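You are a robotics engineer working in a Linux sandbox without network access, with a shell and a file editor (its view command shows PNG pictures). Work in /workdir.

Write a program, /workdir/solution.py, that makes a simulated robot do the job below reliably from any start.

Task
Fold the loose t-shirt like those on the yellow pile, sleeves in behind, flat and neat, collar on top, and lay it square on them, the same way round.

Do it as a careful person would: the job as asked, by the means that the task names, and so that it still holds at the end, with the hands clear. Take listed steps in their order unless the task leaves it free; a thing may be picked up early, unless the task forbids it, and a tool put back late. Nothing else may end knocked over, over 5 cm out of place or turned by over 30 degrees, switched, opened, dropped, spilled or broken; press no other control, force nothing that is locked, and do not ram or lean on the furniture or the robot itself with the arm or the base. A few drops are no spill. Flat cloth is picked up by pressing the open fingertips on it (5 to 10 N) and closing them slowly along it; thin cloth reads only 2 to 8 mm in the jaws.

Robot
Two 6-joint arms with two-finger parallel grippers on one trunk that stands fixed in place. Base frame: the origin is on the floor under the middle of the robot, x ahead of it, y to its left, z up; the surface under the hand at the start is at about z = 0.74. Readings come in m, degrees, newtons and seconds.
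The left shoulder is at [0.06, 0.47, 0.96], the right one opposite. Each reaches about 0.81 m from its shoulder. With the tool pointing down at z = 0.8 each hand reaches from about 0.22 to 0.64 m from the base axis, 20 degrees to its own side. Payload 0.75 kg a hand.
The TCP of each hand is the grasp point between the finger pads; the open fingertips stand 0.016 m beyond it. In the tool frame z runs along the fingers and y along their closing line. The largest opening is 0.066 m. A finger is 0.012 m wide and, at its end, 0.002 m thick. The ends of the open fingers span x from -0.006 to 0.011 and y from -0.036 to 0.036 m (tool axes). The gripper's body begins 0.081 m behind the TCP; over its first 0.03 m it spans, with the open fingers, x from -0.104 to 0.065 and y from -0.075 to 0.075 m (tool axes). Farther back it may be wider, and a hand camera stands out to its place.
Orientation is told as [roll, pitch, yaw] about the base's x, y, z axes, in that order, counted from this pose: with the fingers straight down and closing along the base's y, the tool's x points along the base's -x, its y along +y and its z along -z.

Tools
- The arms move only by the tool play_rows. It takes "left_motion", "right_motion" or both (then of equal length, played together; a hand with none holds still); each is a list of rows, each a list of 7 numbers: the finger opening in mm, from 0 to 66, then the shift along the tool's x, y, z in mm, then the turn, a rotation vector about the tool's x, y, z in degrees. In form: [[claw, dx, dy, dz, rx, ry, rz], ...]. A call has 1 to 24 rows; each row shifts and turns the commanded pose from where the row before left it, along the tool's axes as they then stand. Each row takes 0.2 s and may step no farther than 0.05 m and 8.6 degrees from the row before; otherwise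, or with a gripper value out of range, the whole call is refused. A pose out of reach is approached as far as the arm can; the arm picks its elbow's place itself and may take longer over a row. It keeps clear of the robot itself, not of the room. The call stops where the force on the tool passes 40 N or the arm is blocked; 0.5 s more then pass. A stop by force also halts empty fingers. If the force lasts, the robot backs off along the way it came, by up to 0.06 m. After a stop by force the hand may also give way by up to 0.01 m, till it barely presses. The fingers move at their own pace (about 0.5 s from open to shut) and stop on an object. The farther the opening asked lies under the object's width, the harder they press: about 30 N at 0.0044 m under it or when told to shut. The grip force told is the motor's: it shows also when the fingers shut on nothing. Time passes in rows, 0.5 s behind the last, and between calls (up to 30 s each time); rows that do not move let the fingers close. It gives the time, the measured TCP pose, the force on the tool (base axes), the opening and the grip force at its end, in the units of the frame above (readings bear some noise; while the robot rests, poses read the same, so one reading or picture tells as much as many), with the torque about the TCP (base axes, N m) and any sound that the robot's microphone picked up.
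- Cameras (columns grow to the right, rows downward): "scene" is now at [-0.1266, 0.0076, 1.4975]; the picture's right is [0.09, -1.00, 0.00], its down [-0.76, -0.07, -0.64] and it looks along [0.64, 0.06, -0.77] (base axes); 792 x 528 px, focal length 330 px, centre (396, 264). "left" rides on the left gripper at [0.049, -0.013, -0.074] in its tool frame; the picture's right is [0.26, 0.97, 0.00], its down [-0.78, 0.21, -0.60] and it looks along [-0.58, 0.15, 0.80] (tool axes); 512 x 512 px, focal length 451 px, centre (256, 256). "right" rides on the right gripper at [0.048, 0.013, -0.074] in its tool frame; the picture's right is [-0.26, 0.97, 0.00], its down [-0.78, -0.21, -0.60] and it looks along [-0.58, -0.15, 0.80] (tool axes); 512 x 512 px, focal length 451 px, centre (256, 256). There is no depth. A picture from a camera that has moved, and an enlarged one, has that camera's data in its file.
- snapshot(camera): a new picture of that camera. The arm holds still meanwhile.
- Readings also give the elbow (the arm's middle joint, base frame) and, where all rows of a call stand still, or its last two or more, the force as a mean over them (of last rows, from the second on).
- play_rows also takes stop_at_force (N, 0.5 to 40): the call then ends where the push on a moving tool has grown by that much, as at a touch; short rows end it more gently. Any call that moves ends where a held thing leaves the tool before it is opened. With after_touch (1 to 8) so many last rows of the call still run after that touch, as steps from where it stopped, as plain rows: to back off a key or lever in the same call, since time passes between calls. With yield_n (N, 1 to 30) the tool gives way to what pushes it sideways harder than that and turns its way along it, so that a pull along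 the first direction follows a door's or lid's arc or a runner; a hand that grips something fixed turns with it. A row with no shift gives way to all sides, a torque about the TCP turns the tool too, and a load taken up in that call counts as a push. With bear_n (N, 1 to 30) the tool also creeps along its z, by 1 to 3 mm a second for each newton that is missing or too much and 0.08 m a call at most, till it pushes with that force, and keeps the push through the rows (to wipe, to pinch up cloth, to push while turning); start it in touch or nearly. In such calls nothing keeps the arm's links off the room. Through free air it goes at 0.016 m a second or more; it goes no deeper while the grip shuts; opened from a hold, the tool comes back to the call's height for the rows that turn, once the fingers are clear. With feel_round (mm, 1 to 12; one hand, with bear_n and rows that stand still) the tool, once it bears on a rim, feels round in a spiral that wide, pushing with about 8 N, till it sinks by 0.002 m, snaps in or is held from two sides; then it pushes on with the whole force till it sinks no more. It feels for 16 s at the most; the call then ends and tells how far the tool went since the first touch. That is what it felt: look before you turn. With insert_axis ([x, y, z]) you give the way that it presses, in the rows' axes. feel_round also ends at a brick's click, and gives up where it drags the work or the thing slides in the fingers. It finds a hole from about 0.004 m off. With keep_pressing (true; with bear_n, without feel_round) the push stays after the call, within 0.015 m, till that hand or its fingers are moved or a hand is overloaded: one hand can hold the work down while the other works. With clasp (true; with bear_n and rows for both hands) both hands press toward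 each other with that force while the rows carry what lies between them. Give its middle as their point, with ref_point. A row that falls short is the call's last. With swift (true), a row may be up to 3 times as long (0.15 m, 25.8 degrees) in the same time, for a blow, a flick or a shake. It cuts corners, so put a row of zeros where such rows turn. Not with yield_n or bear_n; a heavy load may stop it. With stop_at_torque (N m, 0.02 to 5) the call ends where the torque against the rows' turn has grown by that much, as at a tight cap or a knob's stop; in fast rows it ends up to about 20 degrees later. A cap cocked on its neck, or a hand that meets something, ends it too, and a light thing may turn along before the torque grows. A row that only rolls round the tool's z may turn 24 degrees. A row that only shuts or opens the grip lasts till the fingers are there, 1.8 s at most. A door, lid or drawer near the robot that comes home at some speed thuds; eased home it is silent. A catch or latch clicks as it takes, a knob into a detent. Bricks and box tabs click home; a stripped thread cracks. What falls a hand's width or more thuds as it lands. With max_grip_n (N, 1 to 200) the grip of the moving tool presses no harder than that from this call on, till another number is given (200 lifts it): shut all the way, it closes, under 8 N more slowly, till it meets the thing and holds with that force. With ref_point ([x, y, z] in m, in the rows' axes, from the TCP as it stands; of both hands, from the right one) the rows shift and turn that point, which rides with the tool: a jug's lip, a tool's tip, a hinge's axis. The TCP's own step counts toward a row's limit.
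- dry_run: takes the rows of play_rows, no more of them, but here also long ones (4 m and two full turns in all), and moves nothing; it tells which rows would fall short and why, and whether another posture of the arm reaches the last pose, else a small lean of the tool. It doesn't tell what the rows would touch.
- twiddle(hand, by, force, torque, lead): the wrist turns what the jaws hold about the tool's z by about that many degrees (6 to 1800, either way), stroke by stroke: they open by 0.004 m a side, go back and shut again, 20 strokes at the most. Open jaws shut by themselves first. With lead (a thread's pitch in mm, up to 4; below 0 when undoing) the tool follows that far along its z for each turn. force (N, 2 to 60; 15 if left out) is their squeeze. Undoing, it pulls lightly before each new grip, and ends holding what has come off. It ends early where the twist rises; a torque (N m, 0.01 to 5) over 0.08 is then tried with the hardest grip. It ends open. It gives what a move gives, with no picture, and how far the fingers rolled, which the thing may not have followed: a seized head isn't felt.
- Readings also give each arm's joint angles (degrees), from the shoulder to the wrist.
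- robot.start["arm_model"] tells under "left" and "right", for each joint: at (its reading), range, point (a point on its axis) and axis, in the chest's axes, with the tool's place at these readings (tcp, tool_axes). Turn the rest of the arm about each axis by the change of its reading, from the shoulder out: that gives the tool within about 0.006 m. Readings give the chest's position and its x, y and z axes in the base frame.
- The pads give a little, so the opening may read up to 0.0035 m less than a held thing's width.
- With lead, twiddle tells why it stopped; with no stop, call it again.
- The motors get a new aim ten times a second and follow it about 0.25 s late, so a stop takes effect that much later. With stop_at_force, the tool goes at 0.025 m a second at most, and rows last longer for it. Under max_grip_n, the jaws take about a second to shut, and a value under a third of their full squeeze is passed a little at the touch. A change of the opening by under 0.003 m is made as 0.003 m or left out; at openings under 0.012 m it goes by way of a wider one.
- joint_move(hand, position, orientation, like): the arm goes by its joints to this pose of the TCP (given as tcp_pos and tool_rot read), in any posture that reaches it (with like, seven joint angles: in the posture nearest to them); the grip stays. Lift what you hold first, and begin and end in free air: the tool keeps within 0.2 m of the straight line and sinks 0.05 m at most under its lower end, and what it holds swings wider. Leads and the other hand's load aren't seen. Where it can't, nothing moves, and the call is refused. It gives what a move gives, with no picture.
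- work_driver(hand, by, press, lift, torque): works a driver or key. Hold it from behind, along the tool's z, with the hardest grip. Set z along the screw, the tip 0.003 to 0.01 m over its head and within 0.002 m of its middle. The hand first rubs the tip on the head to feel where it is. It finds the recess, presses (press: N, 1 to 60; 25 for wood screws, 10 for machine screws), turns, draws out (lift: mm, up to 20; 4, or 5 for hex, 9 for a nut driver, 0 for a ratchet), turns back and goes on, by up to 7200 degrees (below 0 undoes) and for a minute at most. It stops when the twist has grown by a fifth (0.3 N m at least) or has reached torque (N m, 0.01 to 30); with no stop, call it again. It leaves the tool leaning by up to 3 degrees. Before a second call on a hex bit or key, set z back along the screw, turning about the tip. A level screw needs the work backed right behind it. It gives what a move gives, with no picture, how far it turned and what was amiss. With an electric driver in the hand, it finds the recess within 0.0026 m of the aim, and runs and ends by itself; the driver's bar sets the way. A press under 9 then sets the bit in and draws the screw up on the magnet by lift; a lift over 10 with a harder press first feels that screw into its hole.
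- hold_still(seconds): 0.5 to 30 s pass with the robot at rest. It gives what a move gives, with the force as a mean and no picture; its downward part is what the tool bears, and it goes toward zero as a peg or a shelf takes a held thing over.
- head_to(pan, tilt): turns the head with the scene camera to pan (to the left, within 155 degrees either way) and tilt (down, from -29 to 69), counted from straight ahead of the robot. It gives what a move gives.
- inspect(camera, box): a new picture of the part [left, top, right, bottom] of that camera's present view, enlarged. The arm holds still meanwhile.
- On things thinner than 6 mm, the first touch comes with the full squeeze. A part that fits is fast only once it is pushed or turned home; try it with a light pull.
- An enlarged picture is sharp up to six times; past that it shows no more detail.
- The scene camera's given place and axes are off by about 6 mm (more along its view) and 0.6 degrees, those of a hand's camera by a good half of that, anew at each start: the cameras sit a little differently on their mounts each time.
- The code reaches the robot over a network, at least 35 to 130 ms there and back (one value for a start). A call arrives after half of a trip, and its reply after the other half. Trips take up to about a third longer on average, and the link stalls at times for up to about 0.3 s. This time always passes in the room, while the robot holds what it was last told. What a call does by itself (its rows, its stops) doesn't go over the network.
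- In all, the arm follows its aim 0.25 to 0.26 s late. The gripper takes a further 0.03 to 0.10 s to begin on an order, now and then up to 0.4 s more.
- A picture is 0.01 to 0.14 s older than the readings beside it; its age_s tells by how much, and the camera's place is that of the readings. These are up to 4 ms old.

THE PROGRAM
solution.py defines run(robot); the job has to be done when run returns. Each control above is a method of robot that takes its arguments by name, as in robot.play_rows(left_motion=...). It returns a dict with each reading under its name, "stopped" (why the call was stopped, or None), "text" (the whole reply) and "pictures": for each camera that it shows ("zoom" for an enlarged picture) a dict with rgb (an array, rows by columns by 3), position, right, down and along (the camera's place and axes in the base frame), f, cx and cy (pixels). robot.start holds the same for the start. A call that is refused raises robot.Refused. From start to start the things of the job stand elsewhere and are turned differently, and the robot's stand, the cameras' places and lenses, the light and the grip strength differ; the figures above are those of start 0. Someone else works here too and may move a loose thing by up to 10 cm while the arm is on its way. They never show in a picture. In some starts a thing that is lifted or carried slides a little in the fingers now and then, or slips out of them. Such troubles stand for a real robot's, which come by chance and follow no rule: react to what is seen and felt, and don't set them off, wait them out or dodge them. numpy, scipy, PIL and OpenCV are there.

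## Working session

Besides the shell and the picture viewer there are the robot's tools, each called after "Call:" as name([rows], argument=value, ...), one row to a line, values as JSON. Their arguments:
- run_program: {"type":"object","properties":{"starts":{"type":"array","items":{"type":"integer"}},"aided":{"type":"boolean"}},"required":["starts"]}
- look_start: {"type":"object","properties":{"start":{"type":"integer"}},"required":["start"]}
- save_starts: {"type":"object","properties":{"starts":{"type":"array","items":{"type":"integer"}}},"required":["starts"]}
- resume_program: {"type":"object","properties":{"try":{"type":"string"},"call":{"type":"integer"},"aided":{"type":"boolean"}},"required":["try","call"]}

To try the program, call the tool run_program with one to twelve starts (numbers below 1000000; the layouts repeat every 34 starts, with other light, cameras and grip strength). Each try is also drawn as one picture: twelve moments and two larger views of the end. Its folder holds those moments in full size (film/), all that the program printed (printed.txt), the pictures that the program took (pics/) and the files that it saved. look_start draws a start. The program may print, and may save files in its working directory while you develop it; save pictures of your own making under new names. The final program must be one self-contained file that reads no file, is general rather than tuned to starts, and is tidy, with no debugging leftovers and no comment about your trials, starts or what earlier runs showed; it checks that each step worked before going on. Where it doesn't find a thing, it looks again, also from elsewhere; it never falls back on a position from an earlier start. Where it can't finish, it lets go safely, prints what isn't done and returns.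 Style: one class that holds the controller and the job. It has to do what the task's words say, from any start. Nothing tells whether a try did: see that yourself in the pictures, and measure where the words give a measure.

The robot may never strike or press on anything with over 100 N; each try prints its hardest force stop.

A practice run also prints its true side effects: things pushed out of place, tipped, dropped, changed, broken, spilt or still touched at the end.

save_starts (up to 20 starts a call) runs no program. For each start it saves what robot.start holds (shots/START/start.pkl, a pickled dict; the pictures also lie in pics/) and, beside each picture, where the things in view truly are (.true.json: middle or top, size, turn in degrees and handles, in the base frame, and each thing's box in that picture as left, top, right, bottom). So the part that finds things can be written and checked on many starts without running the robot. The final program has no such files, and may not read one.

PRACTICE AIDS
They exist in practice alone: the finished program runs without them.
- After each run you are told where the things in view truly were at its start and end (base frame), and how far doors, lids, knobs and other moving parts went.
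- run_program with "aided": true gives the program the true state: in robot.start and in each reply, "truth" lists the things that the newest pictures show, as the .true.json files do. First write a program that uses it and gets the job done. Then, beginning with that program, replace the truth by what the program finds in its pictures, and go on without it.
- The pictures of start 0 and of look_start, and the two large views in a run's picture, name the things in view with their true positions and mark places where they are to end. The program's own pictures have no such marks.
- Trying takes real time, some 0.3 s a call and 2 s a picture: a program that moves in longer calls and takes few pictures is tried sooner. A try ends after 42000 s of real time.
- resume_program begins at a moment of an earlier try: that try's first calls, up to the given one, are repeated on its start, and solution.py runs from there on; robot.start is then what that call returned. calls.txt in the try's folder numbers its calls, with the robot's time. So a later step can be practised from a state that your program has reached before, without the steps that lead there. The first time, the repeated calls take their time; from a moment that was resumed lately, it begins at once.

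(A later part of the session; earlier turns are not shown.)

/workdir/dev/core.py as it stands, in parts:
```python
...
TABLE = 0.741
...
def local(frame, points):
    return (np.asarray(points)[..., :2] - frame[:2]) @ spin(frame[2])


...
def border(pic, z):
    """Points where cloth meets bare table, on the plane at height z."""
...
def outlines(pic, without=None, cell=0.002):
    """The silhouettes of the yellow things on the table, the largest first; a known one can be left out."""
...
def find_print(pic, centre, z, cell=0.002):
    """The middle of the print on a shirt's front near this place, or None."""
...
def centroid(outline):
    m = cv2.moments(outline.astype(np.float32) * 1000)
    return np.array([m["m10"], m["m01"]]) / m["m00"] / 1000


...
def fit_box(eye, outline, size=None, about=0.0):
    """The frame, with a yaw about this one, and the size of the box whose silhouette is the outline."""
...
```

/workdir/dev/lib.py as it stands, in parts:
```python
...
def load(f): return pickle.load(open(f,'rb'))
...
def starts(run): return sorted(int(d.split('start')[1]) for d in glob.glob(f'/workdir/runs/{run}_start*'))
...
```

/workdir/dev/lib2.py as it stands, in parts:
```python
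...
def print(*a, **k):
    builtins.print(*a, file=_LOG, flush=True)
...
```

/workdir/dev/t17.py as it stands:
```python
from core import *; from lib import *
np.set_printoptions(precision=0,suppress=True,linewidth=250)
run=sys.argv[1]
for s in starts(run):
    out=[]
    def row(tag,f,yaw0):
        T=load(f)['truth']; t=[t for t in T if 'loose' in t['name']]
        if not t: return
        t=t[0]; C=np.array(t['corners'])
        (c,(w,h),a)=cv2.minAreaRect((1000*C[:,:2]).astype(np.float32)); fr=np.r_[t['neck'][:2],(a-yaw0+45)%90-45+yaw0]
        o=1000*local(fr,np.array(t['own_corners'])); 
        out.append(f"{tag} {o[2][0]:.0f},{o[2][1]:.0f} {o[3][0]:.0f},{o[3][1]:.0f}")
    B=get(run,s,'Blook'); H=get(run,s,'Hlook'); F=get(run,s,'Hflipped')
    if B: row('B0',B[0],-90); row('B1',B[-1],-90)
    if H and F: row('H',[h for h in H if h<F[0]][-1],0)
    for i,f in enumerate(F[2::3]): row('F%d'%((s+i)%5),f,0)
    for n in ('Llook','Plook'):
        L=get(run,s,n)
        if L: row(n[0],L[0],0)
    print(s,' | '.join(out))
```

```bash
cd /workdir/dev; for s in 0 1 2 3 4 8 9 12 14 16 17 19; do echo "--$s: $(grep -E "^bring|^drawn|^length|^excess|SETBACK|^packet|^widest|Traceback" ../runs/012_start$s/log.txt | cut -c1-60 | tr '\n' ';' | sed 's/  */ /g')"; done
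```

```text
--0: bring [ -0.269 0.218 -85. ];bring [0.017 0.001 3. ];excess [0.2 7.4];excess [1.7 5.2];excess [-1.6 -3.3];widest 0.11286391384170485;bring [ 0.191 -0.019 6. ];bring [0.007 0.002 0. ];excess [14.1 7.4];excess [ 7.4 -1.2];excess [ 1.3 -5.8];widest 0.11406667676757495;bring [-0.133 0.031 87.799];bring [-0.004 0.007 0.367];drawn 0.22299120465694236 [-0.098 0.135];length [-0.09 0.132] 0.22436871846811124;packet 0.21939435655127876 mark [0.47 0.456];
--1: bring [ -0.262 0.207 -85.5 ];bring [ 0.001 -0.017 0.75 ];excess [5.6 6.4];excess [ 4.4 -3.1];excess [ 3.5 -3.5];excess [ 1.3 -3.5];widest 0.11626435159595051;bring [ 0.165 -0.032 3. ];bring [0.004 0.002 0. ];excess [14.3 11.3];excess [ 9.9 -2.5];excess [ 1.059 -2.538];widest 0.1169125173873867;bring [-0.131 0.037 88.671];bring [ 0.001 0.003 -0.624];drawn 0.22494623370296957 [-0.073 0.136];length [-0.085 0.139] 0.22118124481228588;packet 0.2235079921545614 mark [0.478 0.413];
--2: bring [ -0.278 0.229 -84.75 ];bring [0.015 0.017 1.5 ];excess [7.6 0.7];excess [5.4 1. ];excess [2.32 0.508];widest 0.11318095971656694;bring [ 0.194 -0.012 3. ];bring [ 0.002 -0.003 0. ];excess [7.7 8.3];excess [ 8.2 -1.4];excess [ 0.053 -2.338];widest 0.11837779298186465;bring [-0.138 0.025 88.65 ];bring [0.005 0.001 1.164];drawn 0.2275385109050131 [-0.1 0.135];length [-0.088 0.133] 0.22311045597094875;packet 0.24245952854907282 mark [0.458 0.452];
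--3: bring [ -0.273 0.215 -85. ];bring [0.016 0.003 3. ];excess [-6.5 -5.5];widest 0.10930441379779073;bring [ 0.185 -0.015 6. ];bring [ 0.004 0. -0.75 ];excess [6.4 7.7];excess [6. 3.8];excess [ 4.3 -2.8];excess [ 0.4 -3.9];widest 0.12014840428998572;bring [-0.127 0.034 87.132];bring [0.002 0.003 0.388];drawn 0.2271646174260572 [-0.086 0.146];length [-0.081 0.152] 0.22704506850975564;packet 0.22586105257131672 mark [0.461 0.484];
--4: bring [ -0.271 0.23 -85. ];bring [0.026 0.011 3. ];bring [-0.003 0.003 -0.75 ];excess [-8.5 -1.4];widest 0.10337199585197204;bring [ 0.163 -0.023 0.75 ];bring [0.006 0. 0.75 ];SETBACK the cloth slips out of the fingers;bring [ 0.019 -0.01 0. ];bring [0.011 0.002 1.14 ];excess [16. 6.6];excess [9.9 4.5];excess [ 2.8 -9.7];widest 0.10912148730631191;bring [-0.139 0.033 89.502];bring [-0.007 0.008 1.147];drawn 0.22724522552471801 [-0.085 0.133];length [-0.087 0.129] 0.2205624069548156;packet 0.23528721958250348 mark [0.421 0.475];
--8: bring [ -0.285 0.234 -85.5 ];bring [0.008 0.038 1.89 ];excess [-1. 6.];excess [-1.2 -3.7];widest 0.11752971222314831;bring [ 0.186 -0.005 3.39 ];bring [ 0.017 -0.001 0.75 ];excess [19.9 7.9];excess [17.5 -1.8];excess [ 5.1 -6. ];excess [ 2. -7.6];widest 0.11707381573511635;bring [-0.121 0.023 89.483];bring [0.007 0.01 2.495];drawn 0.21907568406216155 [-0.073 0.132];length [-0.084 0.125] 0.21593671454339286;packet 0.2185021015288256 mark [0.452 0.452];
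--9: bring [ -0.293 0.22 -84.75 ];bring [-0.016 0.023 1.5 ];excess [10.9 6.5];excess [ 3.6 -2.5];excess [ 2.4 -3.3];widest 0.10995580369671673;bring [0.183 0.01 3. ];bring [ 0.008 -0.005 0.36 ];excess [8.2 9.3];excess [ 8.1 -4.1];excess [ 2.1 -5.5];widest 0.11628824798543473;bring [-0.133 0.02 88.408];bring [-0.009 0.007 1.511];drawn 0.22274438860630644 [-0.092 0.14 ];length [-0.092 0.133] 0.23257774881735682;length [-0.088 0.136] 0.22826807405655916;packet 0.22315896927797763 mark [0.396 0.443];
--12: bring [ -0.275 0.217 -85.5 ];bring [0.009 0.004 3. ];excess [3.8 5.8];excess [4.3 0.5];excess [ 4.1 -0.8];excess [ 3.9 -1.4];excess [-3.5 -4.5];widest 0.10663601463271011;bring [ 0.187 -0.015 4.5 ];bring [0.004 0.002 0. ];excess [10.9 4.4];excess [ 7.4 -3.9];excess [-1.2 -3.3];widest 0.1186596533728411;bring [-0.136 0.034 88.243];bring [-0.009 -0. 0.263];drawn 0.2265372479069307 [-0.088 0.144];length [-0.08 0.147] 0.22407776914197866;packet 0.2290797916417659 mark [0.484 0.508];
--14: bring [ -0.271 0.215 -85. ];bring [ 0.02 -0.005 3. ];bring [-0.001 0.003 0.39 ];excess [4.1 0.5];excess [ 5. -1.7];excess [ 3.6 -0.9];excess [ 0.6 -3.3];widest 0.10872964507666306;bring [ 0.169 -0.015 1.89 ];bring [-0.001 0.002 -0.75 ];excess [15.6 11.6];excess [ 6.4 -2.2];excess [ 1.048 -0.989];widest 0.11935807157537627;bring [-0.136 0.039 87.445];bring [-0.003 -0. -0.613];drawn 0.22690698446192756 [-0.091 0.142];length [-0.084 0.143] 0.22653725377135714;packet 0.23398617546592954 mark [0.413 0.464];
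--16: bring [ -0.28 0.218 -84.5 ];bring [-0.011 0.012 -1.5 ];excess [2.5 4.9];excess [ 1.43 -0.419];widest 0.113043325875296;bring [ 0.165 -0.012 0. ];bring [ 0.005 -0.004 0.36 ];excess [14.9 10. ];excess [13.4 0.9];excess [-0.891 -0.548];widest 0.11687453861708223;bring [-0.13 0.02 87.888];bring [0.005 0.002 1.94 ];drawn 0.2232504159831768 [-0.086 0.134];length [-0.084 0.129] 0.21799316592670254;packet 0.22863552176905155 mark [0.452 0.445];
--17: bring [ -0.279 0.224 -84.25 ];bring [0.021 0.025 3. ];bring [-0. 0.006 0. ];excess [1.8 4.9];excess [1.3 4.1];excess [-1.4 3.1];excess [-1.071 -0.983];widest 0.10984984137771273;bring [ 0.18 -0.03 1.86];bring [ 0.006 -0.002 0.36 ];excess [15.8 16.6];excess [11.7 3.3];excess [ 3.6 -4.3];excess [-0.2 -5.8];widest 0.12488340160746333;bring [-0.133 0.028 85.816];bring [0. 0.007 2.193];drawn 0.221547230095263 [-0.073 0.152];length [-0.062 0.146] 0.21438916144901138;packet 0.22611153334887898 mark [0.361 0.484];
--19: bring [ -0.281 0.228 -84.5 ];bring [ 0.012 0.027 -0.75 ];excess [ 0.3 11.6];excess [-0.097 -0.013];widest 0.11334546978334803;bring [ 0.175 -0.016 -0.75 ];bring [0.017 0. 1.5 ];excess [13.8 9.3];excess [14.1 0.6];excess [ 4.3 -1.7];excess [-2.177 -0.141];widest 0.1194329601555879;bring [-0.116 0.035 90.378];bring [0.005 0.008 0.743];drawn 0.2259647119789429 [-0.087 0.149];length [-0.067 0.149] 0.21626572315157466;packet 0.22439523414268847 mark [0.475 0.458];
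```

```bash
cd /workdir/dev; python3 rows.py 012 380 0,1,2,3,4,8,9,12,14,16,17,19 Llook:0@0.15 4 && echo ok
```

```text
ok
```

View /workdir/view/a.png

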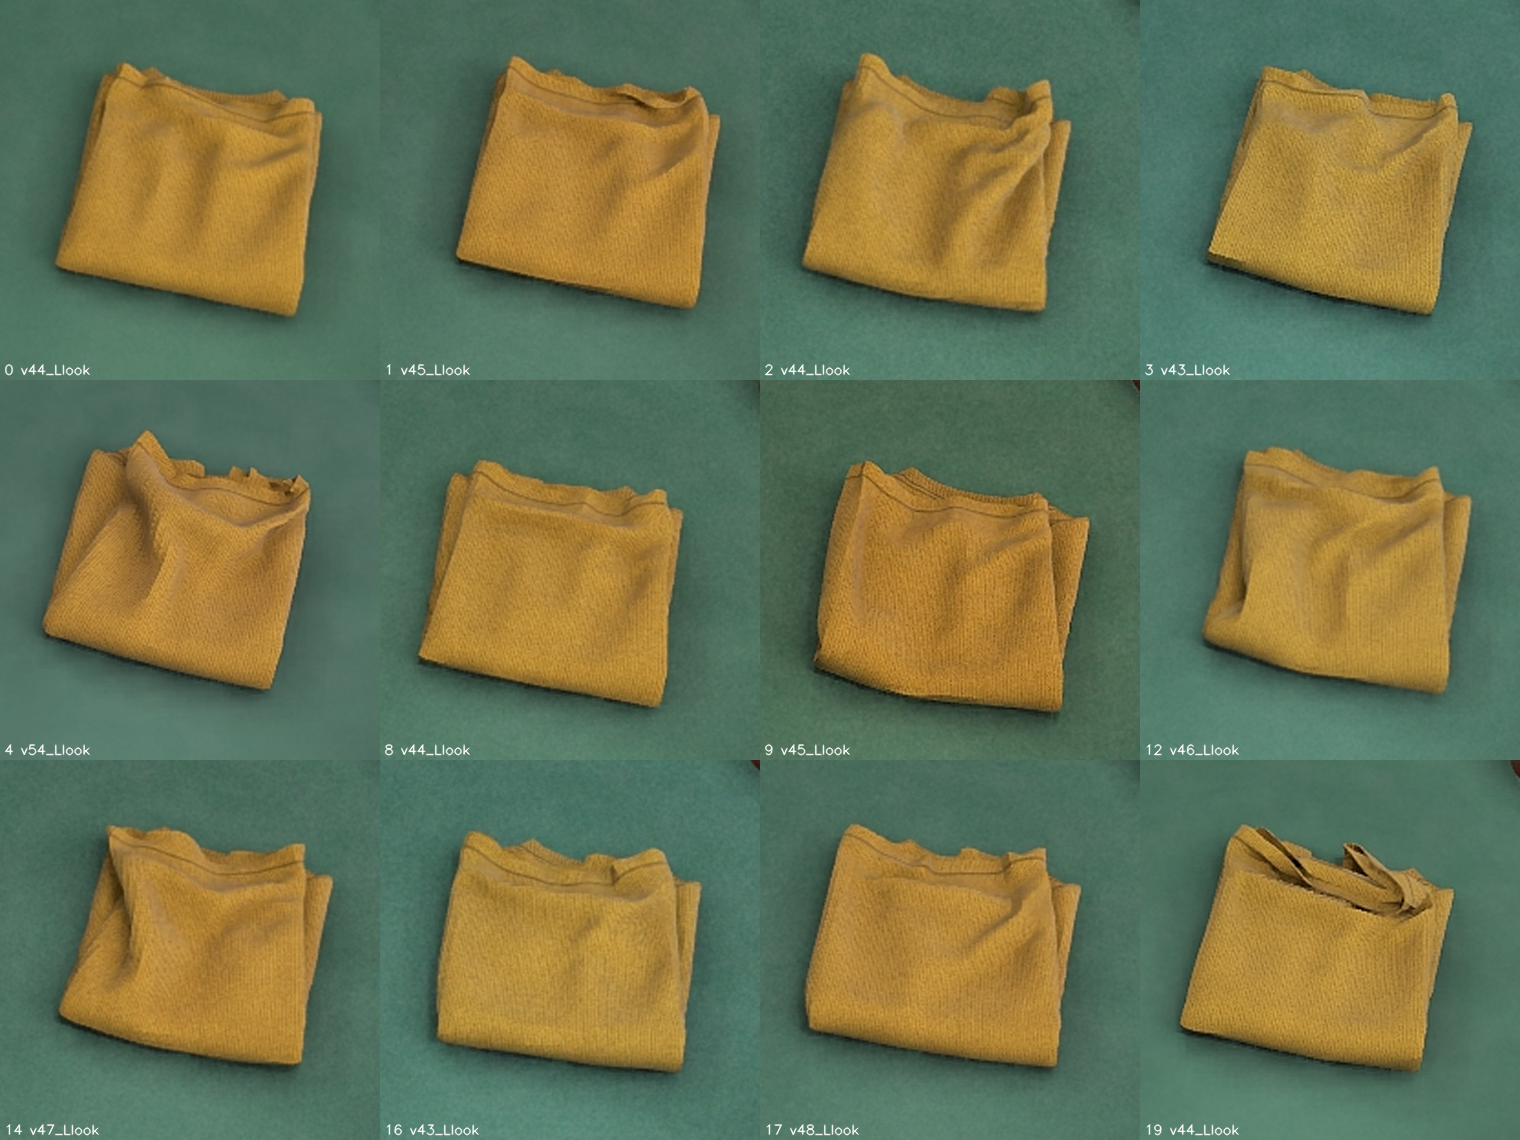

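```bash
cd /workdir/dev; python3 t17.py 012 | cut -c1-220 | head -40; grep -A1 -E "Llook|Lhang" ../runs/012_start0/log.txt | cut -c1-900 | head -8; cat fake3.py; sed -n 1,80p lib.py
```

```text
0 B0 97,51 92,251 | B1 94,39 91,-47 | L -93,-43 -87,51 | P 16,-36 -60,12
1 B0 81,53 29,266 | B1 86,38 86,-60 | L -87,-39 -90,62 | P -54,-4 -55,-58
2 B0 73,66 28,266 | B1 79,44 88,-52 | L -80,-45 -90,56 | P -32,6 -39,-43
3 B0 66,-13 92,251 | B1 63,-21 96,-48 | L -64,20 -91,57 | P -8,-55 -77,-61
4 B0 84,14 89,251 | B1 78,-16 89,-55 | L -75,5 -83,46 | P -69,-11 -77,-54
8 B0 84,63 28,266 | B1 101,22 62,-49 | L -101,-28 -68,45 | P -76,43 -63,-28
9 B0 82,56 32,265 | B1 89,33 96,-48 | L -86,-39 -87,45 | P -42,6 -21,65
12 B0 76,75 27,266 | B1 91,45 87,-51 | L -89,-49 -85,53 | P -22,38 2,-29
14 B0 92,50 93,250 | B1 88,49 92,-59 | L -87,-52 -93,59 | P -33,72 -56,119
16 B0 80,65 29,266 | B1 87,21 89,-52 | L -89,-15 -85,59 | P -79,6 -65,-50
17 B0 82,20 28,266 | B1 62,-29 84,-62 | L -62,27 -87,57 | P 24,-22 -16,13
19 B0 73,25 35,265 | B1 58,-18 84,-63 | L -59,16 -89,58 | P -49,-28 -71,-78
== v44 Llook call=83 t=131 real=2700
   truth {'centre': [0.504, 0.009, 0.752], 'corners': [[0.405, 0.097, 0.749], [0.407, -0.079, 0.745], [0.61, -0.082, 0.746], [0.609, 0.1, 0.747]], 'top_z': 0.776, 'own_corners': [[0.602, -0.014, 0.744], [0.607, 0.045, 0.745], [0.524, -0.035, 0.753], [0.53, 0.06, 0.755]], 'lies_open': 0.27, 'neck': [0.617, 0.009, 0.742]}
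--
== v50 Lhang call=94 t=155 real=3470
   truth {'centre': [0.517, 0.003, 0.869], 'corners': [[0.467, 0.079, 0.933], [0.473, -0.051, 0.953], [0.585, -0.055, 0.811], [0.571, 0.047, 0.759]], 'top_z': 0.983, 'own_corners': [[0.538, -0.034, 0.783], [0.555, 0.054, 0.749], [0.498, -0.02, 0.84], [0.532, 0.035, 0.824]], 'lies_open': 0.1, 'neck': [0.55, -0.025, 0.769]}
--
== v51 Lhang call=96 t=160 real=3603
   truth {'centre': [0.635, 0.484, 0.91], 'corners': [[0.57, 0.52, 0.857], [0.6, 0.388, 0.878], [0.7, 0.446, 0.799], [0.67, 0.548, 0.934]], 'top_z': 1.034, 'own_corners': [[0.629, 0.511, 0.826], [0.595, 0.431, 0.807], [0.633, 0.436, 0.784], [0.61, 0.447, 0.876]], 'lies_open': 0.11, 'neck': [0.616, 0.462, 0.817]}
"""Kinematic check with a drawn world."""
import sys, os, pickle, numpy as np, cv2
from fake import Fake
os.makedirs('/tmp/fk',exist_ok=True); os.chdir('/tmp/fk')
BODY=np.array([[0,y,z] for y in(-.075,-.04,0,.04,.075) for z in(-.081,-.11)]+[[x,y,z] for x in(-.104,-.06,.065) for y in(-.02,.02) for z in(-.081,-.11)]+[[0,0,z] for z in (0.016,-0.03,-.15,-.2)])
class F2(Fake):
    def play_rows(s,left_motion=None,right_motion=None,**k):
        n=len(left_motion or right_motion); assert n<=24; t=s.t; best=1; plat=1; lean=0
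        for i in range(n):
            r=super().play_rows(left_motion and left_motion[i:i+1],right_motion and right_motion[i:i+1],**k); s.n-=1
            B={h:BODY@s.R[h].T+s.p[h] for h in s.p}
            best=min(best,np.linalg.norm(B['left'][:,None]-B['right'][None],axis=2).min())
            lean=max(lean,*[np.degrees(np.arccos(min(1,-s.R[h][2,2]))) for h in s.R])
            for h in B:
                low=B[h][B[h][:,2]<0.87]
                if len(low): plat=min(plat,low[:,0].min())
        if lean>55: print('  lean',s.n,round(lean),s.p)
        s.t=t+0.2*n+0.7; s.n+=1; r['time']=s.t
        if best<0.06: print('  close',s.n,round(best,3),s.p)
        if plat<0.19: print('  platform',s.n,round(plat,3),s.p)
        return r
    def inspect(s,camera,box): return s.rep({'zoom':s.draw()})
CAM=pickle.load(open('/workdir/runs/009_start2/v01_start.pkl','rb'))['pic']
for sid in sys.argv[1:]:
    g={}; exec(compile(open('/workdir/solution.py').read(),'solution','exec'),g)
    J=g['ShirtFolder']; place=g['place']; project=g['project']; local=g['local']; spin=g['spin']; rng=np.random.default_rng(int(sid))
    half=[(0,0),(0,.166),(.263,.166),(.254,.205),(.346,.254),(.404,.155),(.45,.052),(.434,0)]
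    K=np.array(half+[(u,-v) for u,v in half[::-1]]); K=np.vstack([np.linspace(a,b,20) for a,b in zip(K,K[1:])])
    W=dict(F=np.array([.2485,.028,5.]),K=K,n=0,pile=np.array(eval(os.environ.get('HOME_POSE','[0.5,0.45,22.]'))),h=.063)
    def draw():
        im=np.zeros((528,792,3),np.uint8); im[:]=(70,130,100)
        if W['n']<4: cv2.fillPoly(im,[(16*project(CAM,[place(W['F'],*p,.003) for p in W['K']+[-.09*(W['n']==2 and f.st['left_finger_gap']<.01 and f.p['left'][2]>.77 and f.p['left'][1]<.2),0]])).astype(np.int32)],(200,150,40),shift=4)
        P=project(CAM,[place(W['pile'],u*.094,v*.085,z) for u in(-1,1) for v in(-1,1) for z in(0,W['h'])])
        cv2.fillPoly(im,[cv2.convexHull((16*P).astype(np.int32))],(200,150,40),shift=4)
        return dict(CAM,rgb=im)
    slide,release=J.slide,J.release
    def slide2(s,frame,goal,*a):
        slide(s,frame,goal,*a); uv=local(frame,W['F']); e=rng.normal(size=3)*[.006,.01,3]
        W['F']=np.r_[place(goal+e,*uv)[:2],W['F'][2]+goal[2]+e[2]-frame[2]]
    def release2(s,*a):
        release(s,*a); W['n']+=1; K=W['K']=W['K'].copy()
        if W['n']==1: K[:,1]=np.minimum(K[:,1],.094)
        if W['n']==2: K[:,1]=np.maximum(K[:,1],-.094)
        if W['n']==3: K[:,0]=np.maximum(K[:,0],.22)-.09
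        if W['n']==4: W['h']=.085
    J.slide,J.release=slide2,release2; J.aim=lambda *a,**k:None
    f=F2(int(sid)); f.draw=draw; g['run'](f); print(sid,'time',round(f.t,1),'calls',f.n,W['pile'])
    log=open('log.txt').read() if 'Dev' in g else ''
    if 'Traceback' in log: print(log[log.index('Traceback'):])
    print(*[l for l in log.split('\n') if 'SETBACK' in l])
import glob,pickle,sys,numpy as np,cv2
np.set_printoptions(precision=3,suppress=True,linewidth=220)
def files(run,s): return sorted(glob.glob(f'/workdir/runs/{run}_start{s}/v*.pkl'),key=lambda f:int(f.split('/')[-1][1:].split('_')[0]))
def name(f): return f.split('/')[-1][:-4].split('_',1)[1]
def load(f): return pickle.load(open(f,'rb'))
def get(run,s,n): return [f for f in files(run,s) if name(f)==n]
def starts(run): return sorted(int(d.split('start')[1]) for d in glob.glob(f'/workdir/runs/{run}_start*'))
def top(pic,x0=0.15,x1=0.85,y0=-0.3,y1=0.35,z=0.744,cell=0.001):
    from core import project
    x,y=np.meshgrid(np.arange(x1,x0,-cell),np.arange(y1,y0,-cell),indexing='ij')
    uv=project(pic,np.stack([x,y,np.full_like(x,z)],-1)).astype(np.float32)
    im=cv2.remap(pic['rgb'],uv[...,0],uv[...,1],cv2.INTER_LINEAR)
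    def dots(P,c,r=1):
        for p in np.atleast_2d(P): cv2.circle(im,(int((y1-p[1])/cell),int((x1-p[0])/cell)),r,c,-1)
    return im,dots
```

```bash
cd /workdir/dev; for r in 010 011; do for d in ../runs/${r}_start*; do echo "--$d: $(grep -E "^miss|^top|^bring pile" $d/log.txt | cut -c1-90 | tr '\n' ';' | sed 's/  */ /g')"; done; done | cut -c1-420 | tail -12; cat t15.py
```

```text
--../runs/011_start10: bring pile [ 0.059 0.443 23.318];top 0.05533460083141051 0.04408177446894751;bring pile [ 0. 0.012 -1.178];miss [0.65 0.004] [0.386 0.011] [-25. 1.8] open loop -22.000000000000007;miss [0.65 0.004] [0.361 0.015] [-0.527 -1.398] open loop 2.970438285282359;bring pile [0.004 0.003 4.872];
--../runs/011_start11: bring pile [ 0.12 0.498 -2.935];top 0.05412735270183222 0.042831311246360054;bring pile [-0.003 -0. 4.451];miss [ 0.621 -0.01 ] [0.364 0.009] [-34.3 -13.3] open loop -22.000000000000007;miss [ 0.621 -0.01 ] [ 0.332 -0.008] [-1.411 0.943] open loop 12.287693185103171;bring pile [-0.001 0.003 3.404];
--../runs/011_start12: bring pile [0.159 0.492 2.848];top 0.054441118247826825 0.042947561825070396;bring pile [-0.004 -0.001 3.7 ];miss [ 0.617 -0.017] [0.352 0.013] [-26.5 -2.9] open loop -22.000000000000007;miss [ 0.617 -0.017] [0.327 0.012] [-2.116 -0.968] open loop 4.540420364981534;bring pile [ 0.006 -0.001 4.22 ];
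--../runs/011_start13: bring pile [ 0.087 0.452 -0.433];top 0.05442735270183219 0.04243476273579144;bring pile [0.002 0.002 3.033];miss [ 0.586 -0.007] [0.336 0.005] [-35.3 0.4] open loop -22.000000000000007;miss [ 0.586 -0.007] [0.303 0.003] [-2.332 2.304] open loop 13.338984653271698;bring pile [-0.001 0. 3.001];
--../runs/011_start14: bring pile [0.075 0.463 0.941];top 0.05374865921312988 0.04286841039134878;bring pile [ 0.005 -0.002 4.98 ];miss [ 0.648 -0.01 ] [0.384 0.002] [-19.2 -0. ] open loop -22.000000000000007;miss [ 0.648 -0.01 ] [0.366 0.001] [-1.313 -0.463] open loop -2.7755788305574987;bring pile [ 0.004 -0.005 4.478];
--../runs/011_start15: bring pile [ 0.068 0.38 22.322];top 0.05422093320841914 0.043032932326161885;bring pile [0.002 0.01 0.922];miss None None [-22. 0.] open loop -22.000000000000007;miss None None [0. 0.] open loop 0.0;bring pile [-0.003 0.011 -5.703];
--../runs/011_start16: bring pile [0.125 0.453 6.737];top 0.0542420928533377 0.04245682250344686;bring pile [0.011 0.017 4.844];miss [0.621 0.013] [0.364 0.015] [-20.3 -5.7] open loop -22.000000000000007;miss [0.621 0.013] [0.347 0.009] [-2.601 -2.372] open loop -1.6845213858516646;bring pile [-0.003 0.009 2.232];
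--../runs/011_start17: bring pile [0.052 0.461 0.133];top 0.05361456269463194 0.04128624152822574;bring pile [0.007 0.005 4.669];miss [0.604 0.018] [0.337 0.035] [-15.8 0.3] open loop -22.000000000000007;miss [0.604 0.018] [0.324 0.034] [-2.347 0.378] open loop -6.210965974304483;bring pile [ 0.016 -0.003 4.51 ];
--../runs/011_start18: bring pile [ 0.072 0.449 -20.87 ];top 0.054607437243212376 0.042053977839816944;bring pile [0.009 0.015 1.211];miss [ 0.626 -0.023] [ 0.382 -0.02 ] [-35.4 10.4] open loop -22.000000000000007;miss [ 0.626 -0.023] [ 0.348 -0.016] [-1.2 5.1] open loop 13.438581269404255;bring pile [-0.009 0.017 6.01 ];
--../runs/011_start19: bring pile [ 0.157 0.451 18.247];top 0.05441580516681388 0.03644451385551961;bring pile [0.007 0.011 1.218];miss None [0.383 0.007] [-22. 0.] open loop -22.000000000000007;miss None [0.363 0.008] [0. 0.] open loop 0.0;bring pile [-0.014 0.008 -6.643];
--../runs/011_start8: 
--../runs/011_start9: bring pile [0.081 0.441 7.055];top 0.053854762777724496 0.04298660544994545;bring pile [-0.001 -0. 3.241];miss [0.614 0.003] [ 0.355 -0.004] [-31.3 7.7] open loop -22.000000000000007;miss [0.614 0.003] [0.324 0.004] [-0.26 -1.408] open loop 9.29000666764128;bring pile [0.003 0.005 3.091];
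from core import *; from lib import *
np.set_printoptions(precision=0,suppress=True,linewidth=250)
run=sys.argv[1]
for s in starts(run):
    for n,i in (('Llook',0),('Llook',-1),('Plook',0),('Plook',-1)):
        L=get(run,s,n)
        if not L: continue
        T=load(L[i])['truth']; t=[t for t in T if 'loose' in t['name']]
        if not t: continue
        t=t[0]; C=np.array(t['corners']); P=[p for p in T if p['name']=='folded t-shirt']
        if n=='Plook' and P:
            p=max(P,key=lambda p:p['centre'][2]); fr=np.r_[p['centre'][:2],p['yaw']+90]; fr[2]=(fr[2]+90)%180-90
        else:
            (c,(w,h),a)=cv2.minAreaRect((1000*C[:,:2]).astype(np.float32)); fr=np.r_[np.array(c)/1000,(a+45)%90-45]
        uv=1000*local(fr,C)
        print(s,n,i,'top',round(1000*(t['top_z']-.741)),'corners',*uv,'own',*1000*local(fr,np.array(t['own_corners'])),'neck',1000*local(fr,np.array(t['neck'])), len(P))
t=load(get(run,starts(run)[0],'Plook')[0])['truth']; print([x for x in t if 'shirt' in x['name']][:2])
```

```bash
cd /workdir/dev; python3 t15.py 012 | sed 's/\. */ /g; s/  */ /g' | grep "Llook 0"; python3 t15.py 012 | tail -1 | cut -c1-900;  python3 t15.py 011 | sed 's/\. */ /g; s/  */ /g' | grep "Plook 0"
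```

```text
0 Llook 0 top 35 corners [-102 89 ] [-101 -87 ] [102 -91 ] [102 91 ] own [ 94 -23 ] [100 36 ] [ 16 -44 ] [23 51 ] neck [110 -0 ] 3
1 Llook 0 top 34 corners [-104 88 ] [-93 -88 ] [101 -84 ] [104 88 ] own [108 -13 ] [102 36 ] [ 18 -41 ] [15 60 ] neck [105 -2 ] 3
2 Llook 0 top 45 corners [-98 86 ] [-89 -90 ] [ 99 -92 ] [99 92 ] own [120 -26 ] [101 54 ] [ 29 -50 ] [19 50 ] neck [109 -6 ] 3
3 Llook 0 top 41 corners [-101 -78 ] [ 94 -85 ] [104 85 ] [-104 85 ] own [100 -10 ] [91 26 ] [41 23 ] [14 60 ] neck [105 3 ] 3
4 Llook 0 top 54 corners [-95 83 ] [-102 -83 ] [102 -83 ] [102 83 ] own [103 -35 ] [106 2 ] [29 8 ] [21 49 ] neck [104 2 ] 3
8 Llook 0 top 37 corners [-100 90 ] [-98 -88 ] [100 -95 ] [100 95 ] own [ 93 -16 ] [107 33 ] [ 8 -25 ] [41 49 ] neck [109 4 ] 3
9 Llook 0 top 49 corners [-101 87 ] [-96 -87 ] [101 -95 ] [101 95 ] own [89 0 ] [79 66 ] [ 25 -43 ] [24 41 ] neck [111 -4 ] 3
12 Llook 0 top 43 corners [-94 90 ] [-96 -85 ] [ 96 -90 ] [96 90 ] own [99 -2 ] [86 70 ] [ 15 -49 ] [19 53 ] neck [104 -0 ] 3
14 Llook 0 top 49 corners [-98 -85 ] [ 97 -89 ] [100 89 ] [-100 89 ] own [103 -18 ] [99 35 ] [ 19 -55 ] [13 56 ] neck [106 -3 ] 3
16 Llook 0 top 38 corners [-97 93 ] [-96 -82 ] [ 97 -93 ] [96 93 ] own [109 -17 ] [99 49 ] [ 18 -27 ] [22 47 ] neck [107 -12 ] 3
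17 Llook 0 top 31 corners [-103 95 ] [-97 -83 ] [ 89 -95 ] [103 95 ] own [108 -5 ] [101 51 ] [40 21 ] [15 51 ] neck [102 -6 ] 3
19 Llook 0 top 49 corners [-103 86 ] [-91 -86 ] [ 98 -86 ] [103 86 ] own [106 -8 ] [103 38 ] [44 11 ] [13 53 ] neck [102 -5 ] 3
[{'name': 'loose t-shirt', 'centre': [0.493, 0.453, 0.82], 'corners': [[0.374, 0.52, 0.818], [0.494, 0.332, 0.811], [0.62, 0.401, 0.833], [0.566, 0.542, 0.808]], 'top_z': 0.857, 'own_corners': [[0.565, 0.507, 0.808], [0.541, 0.414, 0.814], [0.612, 0.417, 0.795], [0.523, 0.423, 0.813]], 'lies_open': 0.26, 'neck': [0.581, 0.441, 0.804]}, {'name': 'folded t-shirt', 'centre': [0.484, 0.467, 0.792], 'size': [0.189, 0.229, 0.021], 'yaw': -77.0, 'tilt': 0, 'foot_top_z': [0.782, 0.802]}]
9 Plook 0 top 104 corners [-121 103 ] [-117 -88 ] [ 77 -116 ] [104 100 ] own [34 48 ] [ 42 -30 ] [ 63 -28 ] [75 47 ] neck [108 -17 ] 3
10 Plook 0 top 93 corners [-120 83 ] [-116 -92 ] [ 108 -108 ] [105 93 ] own [36 40 ] [ 30 -28 ] [ 64 -43 ] [32 85 ] neck [118 -1 ] 3
11 Plook 0 top 92 corners [-116 81 ] [-118 -90 ] [ 94 -111 ] [101 77 ] own [55 27 ] [ 61 -30 ] [36 1 ] [ 16 101 ] neck [102 -11 ] 3
12 Plook 0 top 94 corners [-114 -99 ] [ 88 -111 ] [95 87 ] [-117 78 ] own [58 29 ] [ 57 -22 ] [17 8 ] [19 56 ] neck [101 -9 ] 3
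13 Plook 0 top 100 corners [-120 85 ] [-114 -102 ] [ 73 -122 ] [ 61 101 ] own [56 42 ] [ 61 -41 ] [ 36 -80 ] [-6 67 ] neck [ 94 -25 ] 3
14 Plook 0 top 94 corners [-130 78 ] [-117 -96 ] [ 104 -115 ] [101 106 ] own [33 23 ] [ 32 -30 ] [46 9 ] [ 37 -27 ] neck [116 -0 ] 3
15 Plook 0 top 96 corners [-120 -102 ] [ 95 -104 ] [120 104 ] [-120 95 ] own [ 8 64 ] [ 28 -23 ] [ 60 -45 ] [101 21 ] neck [117 -33 ] 0
16 Plook 0 top 95 corners [-113 77 ] [-102 -99 ] [106 -94 ] [ 84 111 ] own [65 31 ] [ 60 -18 ] [ 44 -100 ] [ 5 111 ] neck [100 21 ] 3
17 Plook 0 top 95 corners [-111 74 ] [-105 -96 ] [ 90 -119 ] [90 94 ] own [65 10 ] [54 4 ] [ 76 -10 ] [-13 97 ] neck [102 8 ] 3
18 Plook 0 top 97 corners [-134 -79 ] [ 82 -124 ] [114 86 ] [-116 100 ] own [ 5 63 ] [11 16 ] [34 -0 ] [70 -9 ] neck [109 -49 ] 3
19 Plook 0 top 95 corners [-99 96 ] [-107 -113 ] [ 105 -135 ] [121 108 ] own [48 40 ] [ 32 -29 ] [ 89 -60 ] [97 8 ] neck [127 -23 ] 3Traceback (most recent call last):
  File "/workdir/dev/t15.py", line 17, in <module>
    t=load(get(run,starts(run)[0],'Plook')[0])['truth']; print([x for x in t if 'shirt' in x['name']][:2])
           ~~~~~~~~~~~~~~~~~~~~~~~~~~~~~~~^^^
IndexError: list index out of range
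```

```bash
cd /workdir/dev; python3 rows.py 011 380 9,12,16 Llook:-1@0.45,0,0.76,0.27 Lover:0@0.42,0,0.85,0.25 Lheld:-1@0.36,0,0.82,0.2 Plook:0@0.15 4 && echo ok; sed -n 1,70p fake.py
```

```text
ok
"""A kinematic stand-in that checks row limits and catches crashes before a real run."""
import pickle, sys, os, numpy as np
from scipy.spatial.transform import Rotation as Rot
R0=np.diag([-1.,1,-1])
class Fake:
    class Refused(Exception): pass
    def __init__(s,sid):
        s.start=pickle.load(open(f'/workdir/shots/{sid}/start.pkl','rb')); s.st=dict(s.start); s.t=0; s.n=0
        s.p={h:np.array(s.start[h+'_tcp_pos']) for h in('left','right')}
        s.R={h:Rot.from_euler('xyz',s.start[h+'_tool_rot'],degrees=True).as_matrix()@R0 for h in s.p}
    def rep(s,pics={}):
        d=dict(s.st); d['truth']=[{'name':'folded t-shirt','centre':[0.48,0.45,0.792],'yaw':-90}]; d['time']=s.t; d['pictures']=pics; s.n+=1
        for h in s.p:
            d[h+'_tcp_pos']=list(s.p[h]); d[h+'_tool_rot']=list(Rot.from_matrix(s.R[h]@R0).as_euler('xyz',degrees=True))
        return d
    def play_rows(s,left_motion=None,right_motion=None,**k):
        if left_motion and right_motion: assert len(left_motion)==len(right_motion)
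        for h,m in(('left',left_motion),('right',right_motion)):
            if not m: continue
            assert 1<=len(m)<=24; n=len(m)
            for r in m:
                lim=3 if k.get('swift') else 1
                assert 0<=r[0]<=66,r
                assert np.linalg.norm(r[1:4])<=50*lim,(h,r)
                assert np.linalg.norm(r[4:])<=8.6*lim or (np.abs(r[1:6]).max()<1e-6 and abs(r[6])<=24),(h,r)
                s.p[h]=s.p[h]+s.R[h]@np.array(r[1:4])/1000; s.R[h]=s.R[h]@Rot.from_rotvec(np.radians(r[4:])).as_matrix()
                w=s.p[h]-0.2*s.R[h][:,2]-[0.06,0.47 if h=='left' else -0.47,0.96]
                if np.linalg.norm(w)>0.606: sys.stderr.write(f'  reach {h} {s.p[h].round(3)} {np.linalg.norm(w):.3f}\n')
                B=np.array([[x,y,z] for x in(-.104,.065) for y in(-.075,.075) for z in(-.081,-.111)])@s.R[h].T+s.p[h]
                if B[:,1].max()>0.615: sys.stderr.write(f'  wall {h} {s.p[h].round(3)}\n')
                if B[:,2].min()<0.745: sys.stderr.write(f'  table {h} {s.p[h].round(3)} {B[:,2].min():.3f}\n')
            s.st[h+'_finger_gap']=max(m[-1][0],3.5)/1000
        s.t+=0.2*n+0.7
        return s.rep()
    def head_to(s,**k): return s.rep()
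    def hold_still(s,seconds): s.t+=seconds; return s.rep()
    def snapshot(s,camera): return s.rep({camera:s.start['pictures'][camera]})
    def inspect(s,camera,box): return s.rep({'zoom':s.start['pictures'][camera]})
if __name__=='__main__':
    os.makedirs('/tmp/fk',exist_ok=True); os.chdir('/tmp/fk')
    for sid in sys.argv[1:]:
        g={}; exec(compile(open('/workdir/solution.py').read(),'solution','exec'),g)
        f=Fake(int(sid)); g['run'](f); print(sid,'time',round(f.t,1),'calls',f.n)
```

View /workdir/view/a.png

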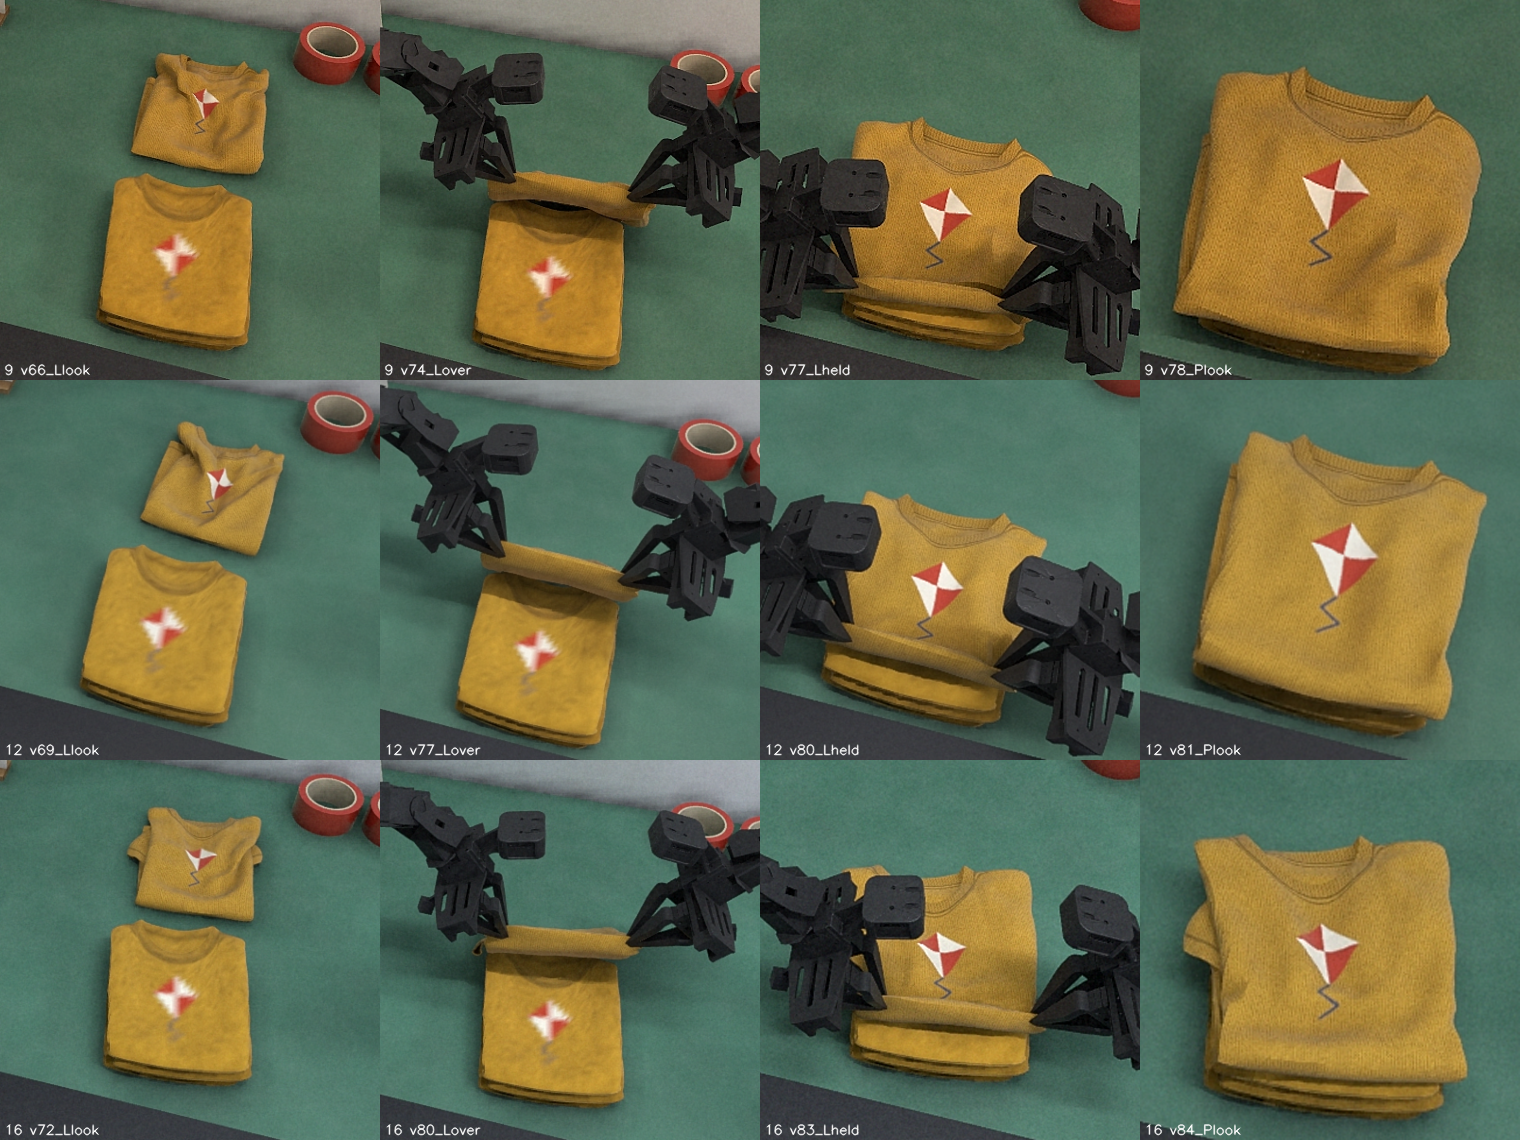

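```bash
cd /workdir/dev; for d in ../runs/011_start*; do echo "--${d##*start}: $(grep -E "^push" $d/log.txt | cut -c1-90 | sed 's/pushed/>/; s/^push//' | tr '\n' ';' | sed 's/  */ /g; s/\[ /[/g')"; done | cut -c1-520
cat > t20.py <<'E'
from core import *; from lib import *
np.set_printoptions(precision=0,suppress=True,linewidth=250)
run=sys.argv[1]
for s in starts(run):
    if not get(run,s,'Plook'): continue
    a=load(get(run,s,'Llook')[-1]); b=load(get(run,s,'Plook')[0]); h=load(get(run,s,'Lheld')[-1])
    o=min(outlines(a['pic'])[:2],key=lambda o:centroid(o)[0]); fr,size=fit_box(a['pic']['position'],o)
    p0=find_print(a['pic'],fr,TABLE+.063); p1=find_print(b['pic'],fr,TABLE+.085); p2=find_print(h['pic'],fr,TABLE+.093)
    f=lambda p: None if p is None else 1000*local(fr,p)
    def far(pic,z):
        u,v=local(fr,border(pic,TABLE+z)).T; k=(u>0.05)&(u<0.2)&(abs(v)<0.07); return k.sum(),round(1000*np.median(u[k]))
    T=b['truth']; t=[t for t in T if 'loose' in t['name']][0]; P=[p for p in T if p['name']=='folded t-shirt']
    if not P: continue
    p=max(P,key=lambda p:p['centre'][2]); tf=np.r_[p['centre'][:2],(p['yaw']+180)%180-90]
    print(s,'size',1000*size,'pile print',f(p0),'held',f(p2),'laid',f(p1),'far pile',far(a['pic'],.06),'held',far(h['pic'],.075),'laid',far(b['pic'],.075),'neck',1000*local(tf,np.array(t['neck'])),'mid',1000*local(tf,np.array(t['corners'])).mean(0))
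E
python3 t20.py 011 | sed 's/\. */ /g; s/  */ /g'
```

```text
--10:  [-0.057 -0.43 -26.555] 0.217 -22.5;> right [8.6 4.9] -1.9 [0.005 -1.916]; [0.006 -0.22 -50.936] 0.11 32.2;> left [10.5 11.8] -3.0 [0. -3.]; [0.036 -0.101 -21.781] 0.107 25.8;> left [-3.3 -14.3] -2.8 [-0. -5.8]; [0.013 -0.013 1.249] 0.017 2.8;> left [-1.511 1.266] 0.9 [-0. -4.9]; [0.004 0.003 4.872] -0.001 -0.6;
--11:  [-0.128 -0.505 8.523] 0.26 -33.7;> right [4.3 -8.8] 1.3 [-0.009 1.306]; [-0.075 -0.264 -23.915] 0.137 11.7;> left [2.272 1.18 ] -1.3 [0.001 -1.317]; [-0.021 -0.136 -13.487] 0.138 16.6;> left [-1.2 3.6] 0.3 [0.005 -1.043]; [-0.001 0.003 3.404] -0.003 -1.2;
--12:  [-0.163 -0.498 -1.62 ] 0.262 -28.1;> right [4. 3.4] -0.9 [0.003 -0.865]; [-0.09 -0.276 -27.464] 0.145 10.7;> left [7.8 11.4] -2.5 [0.011 -2.492]; [-0.018 -0.137 -19.303] 0.138 23.3;> left [0.6 -5.5] -0.9 [0. -3.4]; [0.008 -0.008 3.083] 0.008 0.9;> left [-1.289 -0.593] 0.2 [0. -3.2]; [0.006 -0.001 4.22 ] 0.001 -0.2;
--13:  [-0.093 -0.458 1.909] 0.234 -20.4;> right [10.8 -8.4] -0.1 [-0.008 -0.06 ]; [-0.042 -0.242 -18.575] 0.123 13.7;> left [1.5 7.4] 0.5 [0.007 0.479]; [-0.009 -0.116 -4.365] 0.116 5.6;> left [-1.123 0.168] 1.8 [0.008 2.245]; [-0.001 0. 3.001] -0.0 -0.0;
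--14:  [-0.069 -0.461 6.371] 0.233 -23.6;> right [9.7 -0.9] -3.5 [-0. -3.5]; [-0.032 -0.235 -20.658] 0.119 18.4;> left [11.4 4.8] -5.1 [0. -5.1]; [0.006 -0.116 -7.326] 0.115 11.3;> left [-8.7 -3.6] 0.5 [0. -4.6]; [0.004 -0.005 4.478] 0.005 -0.5;
--15:  [-0.069 -0.385 -18.551] 0.196 -18.8;> right [-7.9 18.1] -1.5 [0.018 -1.504]; [-0.019 -0.177 -38.862] 0.089 19.7;> left [-2.2 16.6] -3.2 [0. -3.2]; [0.005 -0.075 -22.404] 0.075 25.7;> left [-4.9 -14.5] 2.5 [0.002 -0.779]; [-0.001 -0.016 5.753] 0.015 -6.1;> left [4.3 12. ] -5.3 [0. -6.1]; [-0.003 0.011 -5.703] -0.012 1.7;
--16:  [-0.115 -0.435 3.533] 0.225 -57.3;> right [12.2 -3.8] -0.0 [-0.004 -0.019]; [-0.057 -0.237 -53.743] 0.122 31.4;> left [4.5 6.6] -2.7 [0.007 -2.743]; [0.003 -0.124 -25.134] 0.124 29.1;> left [-3.1 -8.6] 0.4 [-0.002 -2.327]; [0.001 -0.01 4.416] 0.01 -4.2;> left [-0.2 9.2] 2.0 [0.007 -0.319]; [-0.003 0.009 2.232] -0.009 -3.7;
--17:  [-0.046 -0.465 1.37 ] 0.233 -8.5;> right [17. -232.4] 8.4 [-0. 8.]; [-0.046 -0.464 1.239] 0.233 -8.3;> right [8. 23.2] -6.1 [0. 1.916]; [-0.012 -0.211 -13.185] 0.106 17.8;> left [15. 8.8] -7.8 [0. -7.8]; [0.014 -0.097 -3.186] 0.096 7.2;> left [-1.741 -2.149] 0.5 [0. -7.3]; [0.016 -0.003 4.51 ] 0.003 -0.5;
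--18:  [-0.073 -0.433 16.507] 0.22 -3.2;> right [26.9 3.6] -8.5 [0. -8.]; [-0.025 -0.214 4.823] 0.108 20.2;> left [0.9 18. ] -1.9 [0.018 -1.868]; [-0.015 -0.089 23.119] 0.091 -25.0;> left [-15.3 12.8] 7.9 [0. 6.1]; [-0.009 0.017 6.01 ] -0.013 -5.1;
--19:  [-0.155 -0.443 -16.752] 0.235 -56.3;> right [11.1 7.4] 0.5 [0.007 0.493]; [-0.064 -0.249 -69.052] 0.129 32.1;> left [1.9 10. ] -2.7 [0.01 -2.715]; [0.007 -0.132 -39.672] 0.132 42.9;> left [-11. -19.5] -0.2 [-0.01 -2.928]; [-0.002 -0.025 3.033] 0.023 -7.0;> left [0.2 12.7] -2.6 [0. -5.6]; [-0.014 0.008 -6.643] -0.012 2.6;
--8: 
--9:  [-0.088 -0.44 -8.942] 0.224 -23.8;> right [7.3 7.6] -2.1 [0.008 -2.052]; [-0.026 -0.22 -34.82 ] 0.111 24.1;> left [4.6 -3.4] -3.8 [-0. -3.8]; [0.008 -0.118 -14.467] 0.118 18.5;> left [0.6 5.7] -0.9 [0. -4.7]; [0.003 0.005 3.091] -0.005 -2.0;
9 size [190 171 63 ] pile print [-13 3 ] held [-6 -0 ] laid [ 1 -1 ] far pile (np int64(189), 105) held (np int64(96), 110) laid (np int64(96), 109) neck [108 -17 ] mid [-14 -0 ]
10 size [190 170 63 ] pile print [-14 5 ] held [10 1 ] laid [17 1 ] far pile (np int64(190), 105) held (np int64(99), 110) laid (np int64(97), 109) neck [118 -1 ] mid [-6 -6 ]
11 size [190 170 63 ] pile print [-14 3 ] held [ -9 -12 ] laid [ -4 -11 ] far pile (np int64(193), 135) held (np int64(96), 104) laid (np int64(96), 102) neck [102 -11 ] mid [-10 -11 ]
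12 size [190 172 64 ] pile print [-14 5 ] held [-8 -6 ] laid [-4 -7 ] far pile (np int64(221), 137) held (np int64(103), 104) laid (np int64(102), 102) neck [101 -9 ] mid [-12 -11 ]
13 size [190 171 63 ] pile print [-13 5 ] held [-20 -20 ] laid [-18 -21 ] far pile (np int64(196), 105) held (np int64(107), 97) laid (np int64(107), 93) neck [ 94 -25 ] mid [-25 -10 ]
14 size [191 171 64 ] pile print [-14 3 ] held [ 9 -1 ] laid [13 -2 ] far pile (np int64(219), 117) held (np int64(97), 116) laid (np int64(104), 115) neck [116 -0 ] mid [-11 -7 ]
16 size [189 171 63 ] pile print [-14 2 ] held [-9 2 ] laid [-7 0 ] far pile (np int64(213), 124) held (np int64(64), 113) laid (np int64(95), 101) neck [100 21 ] mid [-6 -1 ]
17 size [190 171 64 ] pile print [-13 4 ] held [-8 3 ] laid [-4 3 ] far pile (np int64(215), 126) held (np int64(103), 108) laid (np int64(100), 105) neck [102 8 ] mid [ -9 -12 ]
18 size [190 171 63 ] pile print [-14 4 ] held [ 3 -26 ] laid [ 6 -26 ] far pile (np int64(195), 117) held (np int64(98), 122) laid (np int64(99), 120) neck [109 -49 ] mid [-13 -4 ]
19 size [190 171 64 ] pile print [-13 3 ] held [ 19 -13 ] laid [ 25 -15 ] far pile (np int64(178), 105) held (np int64(89), 109) laid (np int64(93), 108) neck [127 -23 ] mid [ 5 -11 ]
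```

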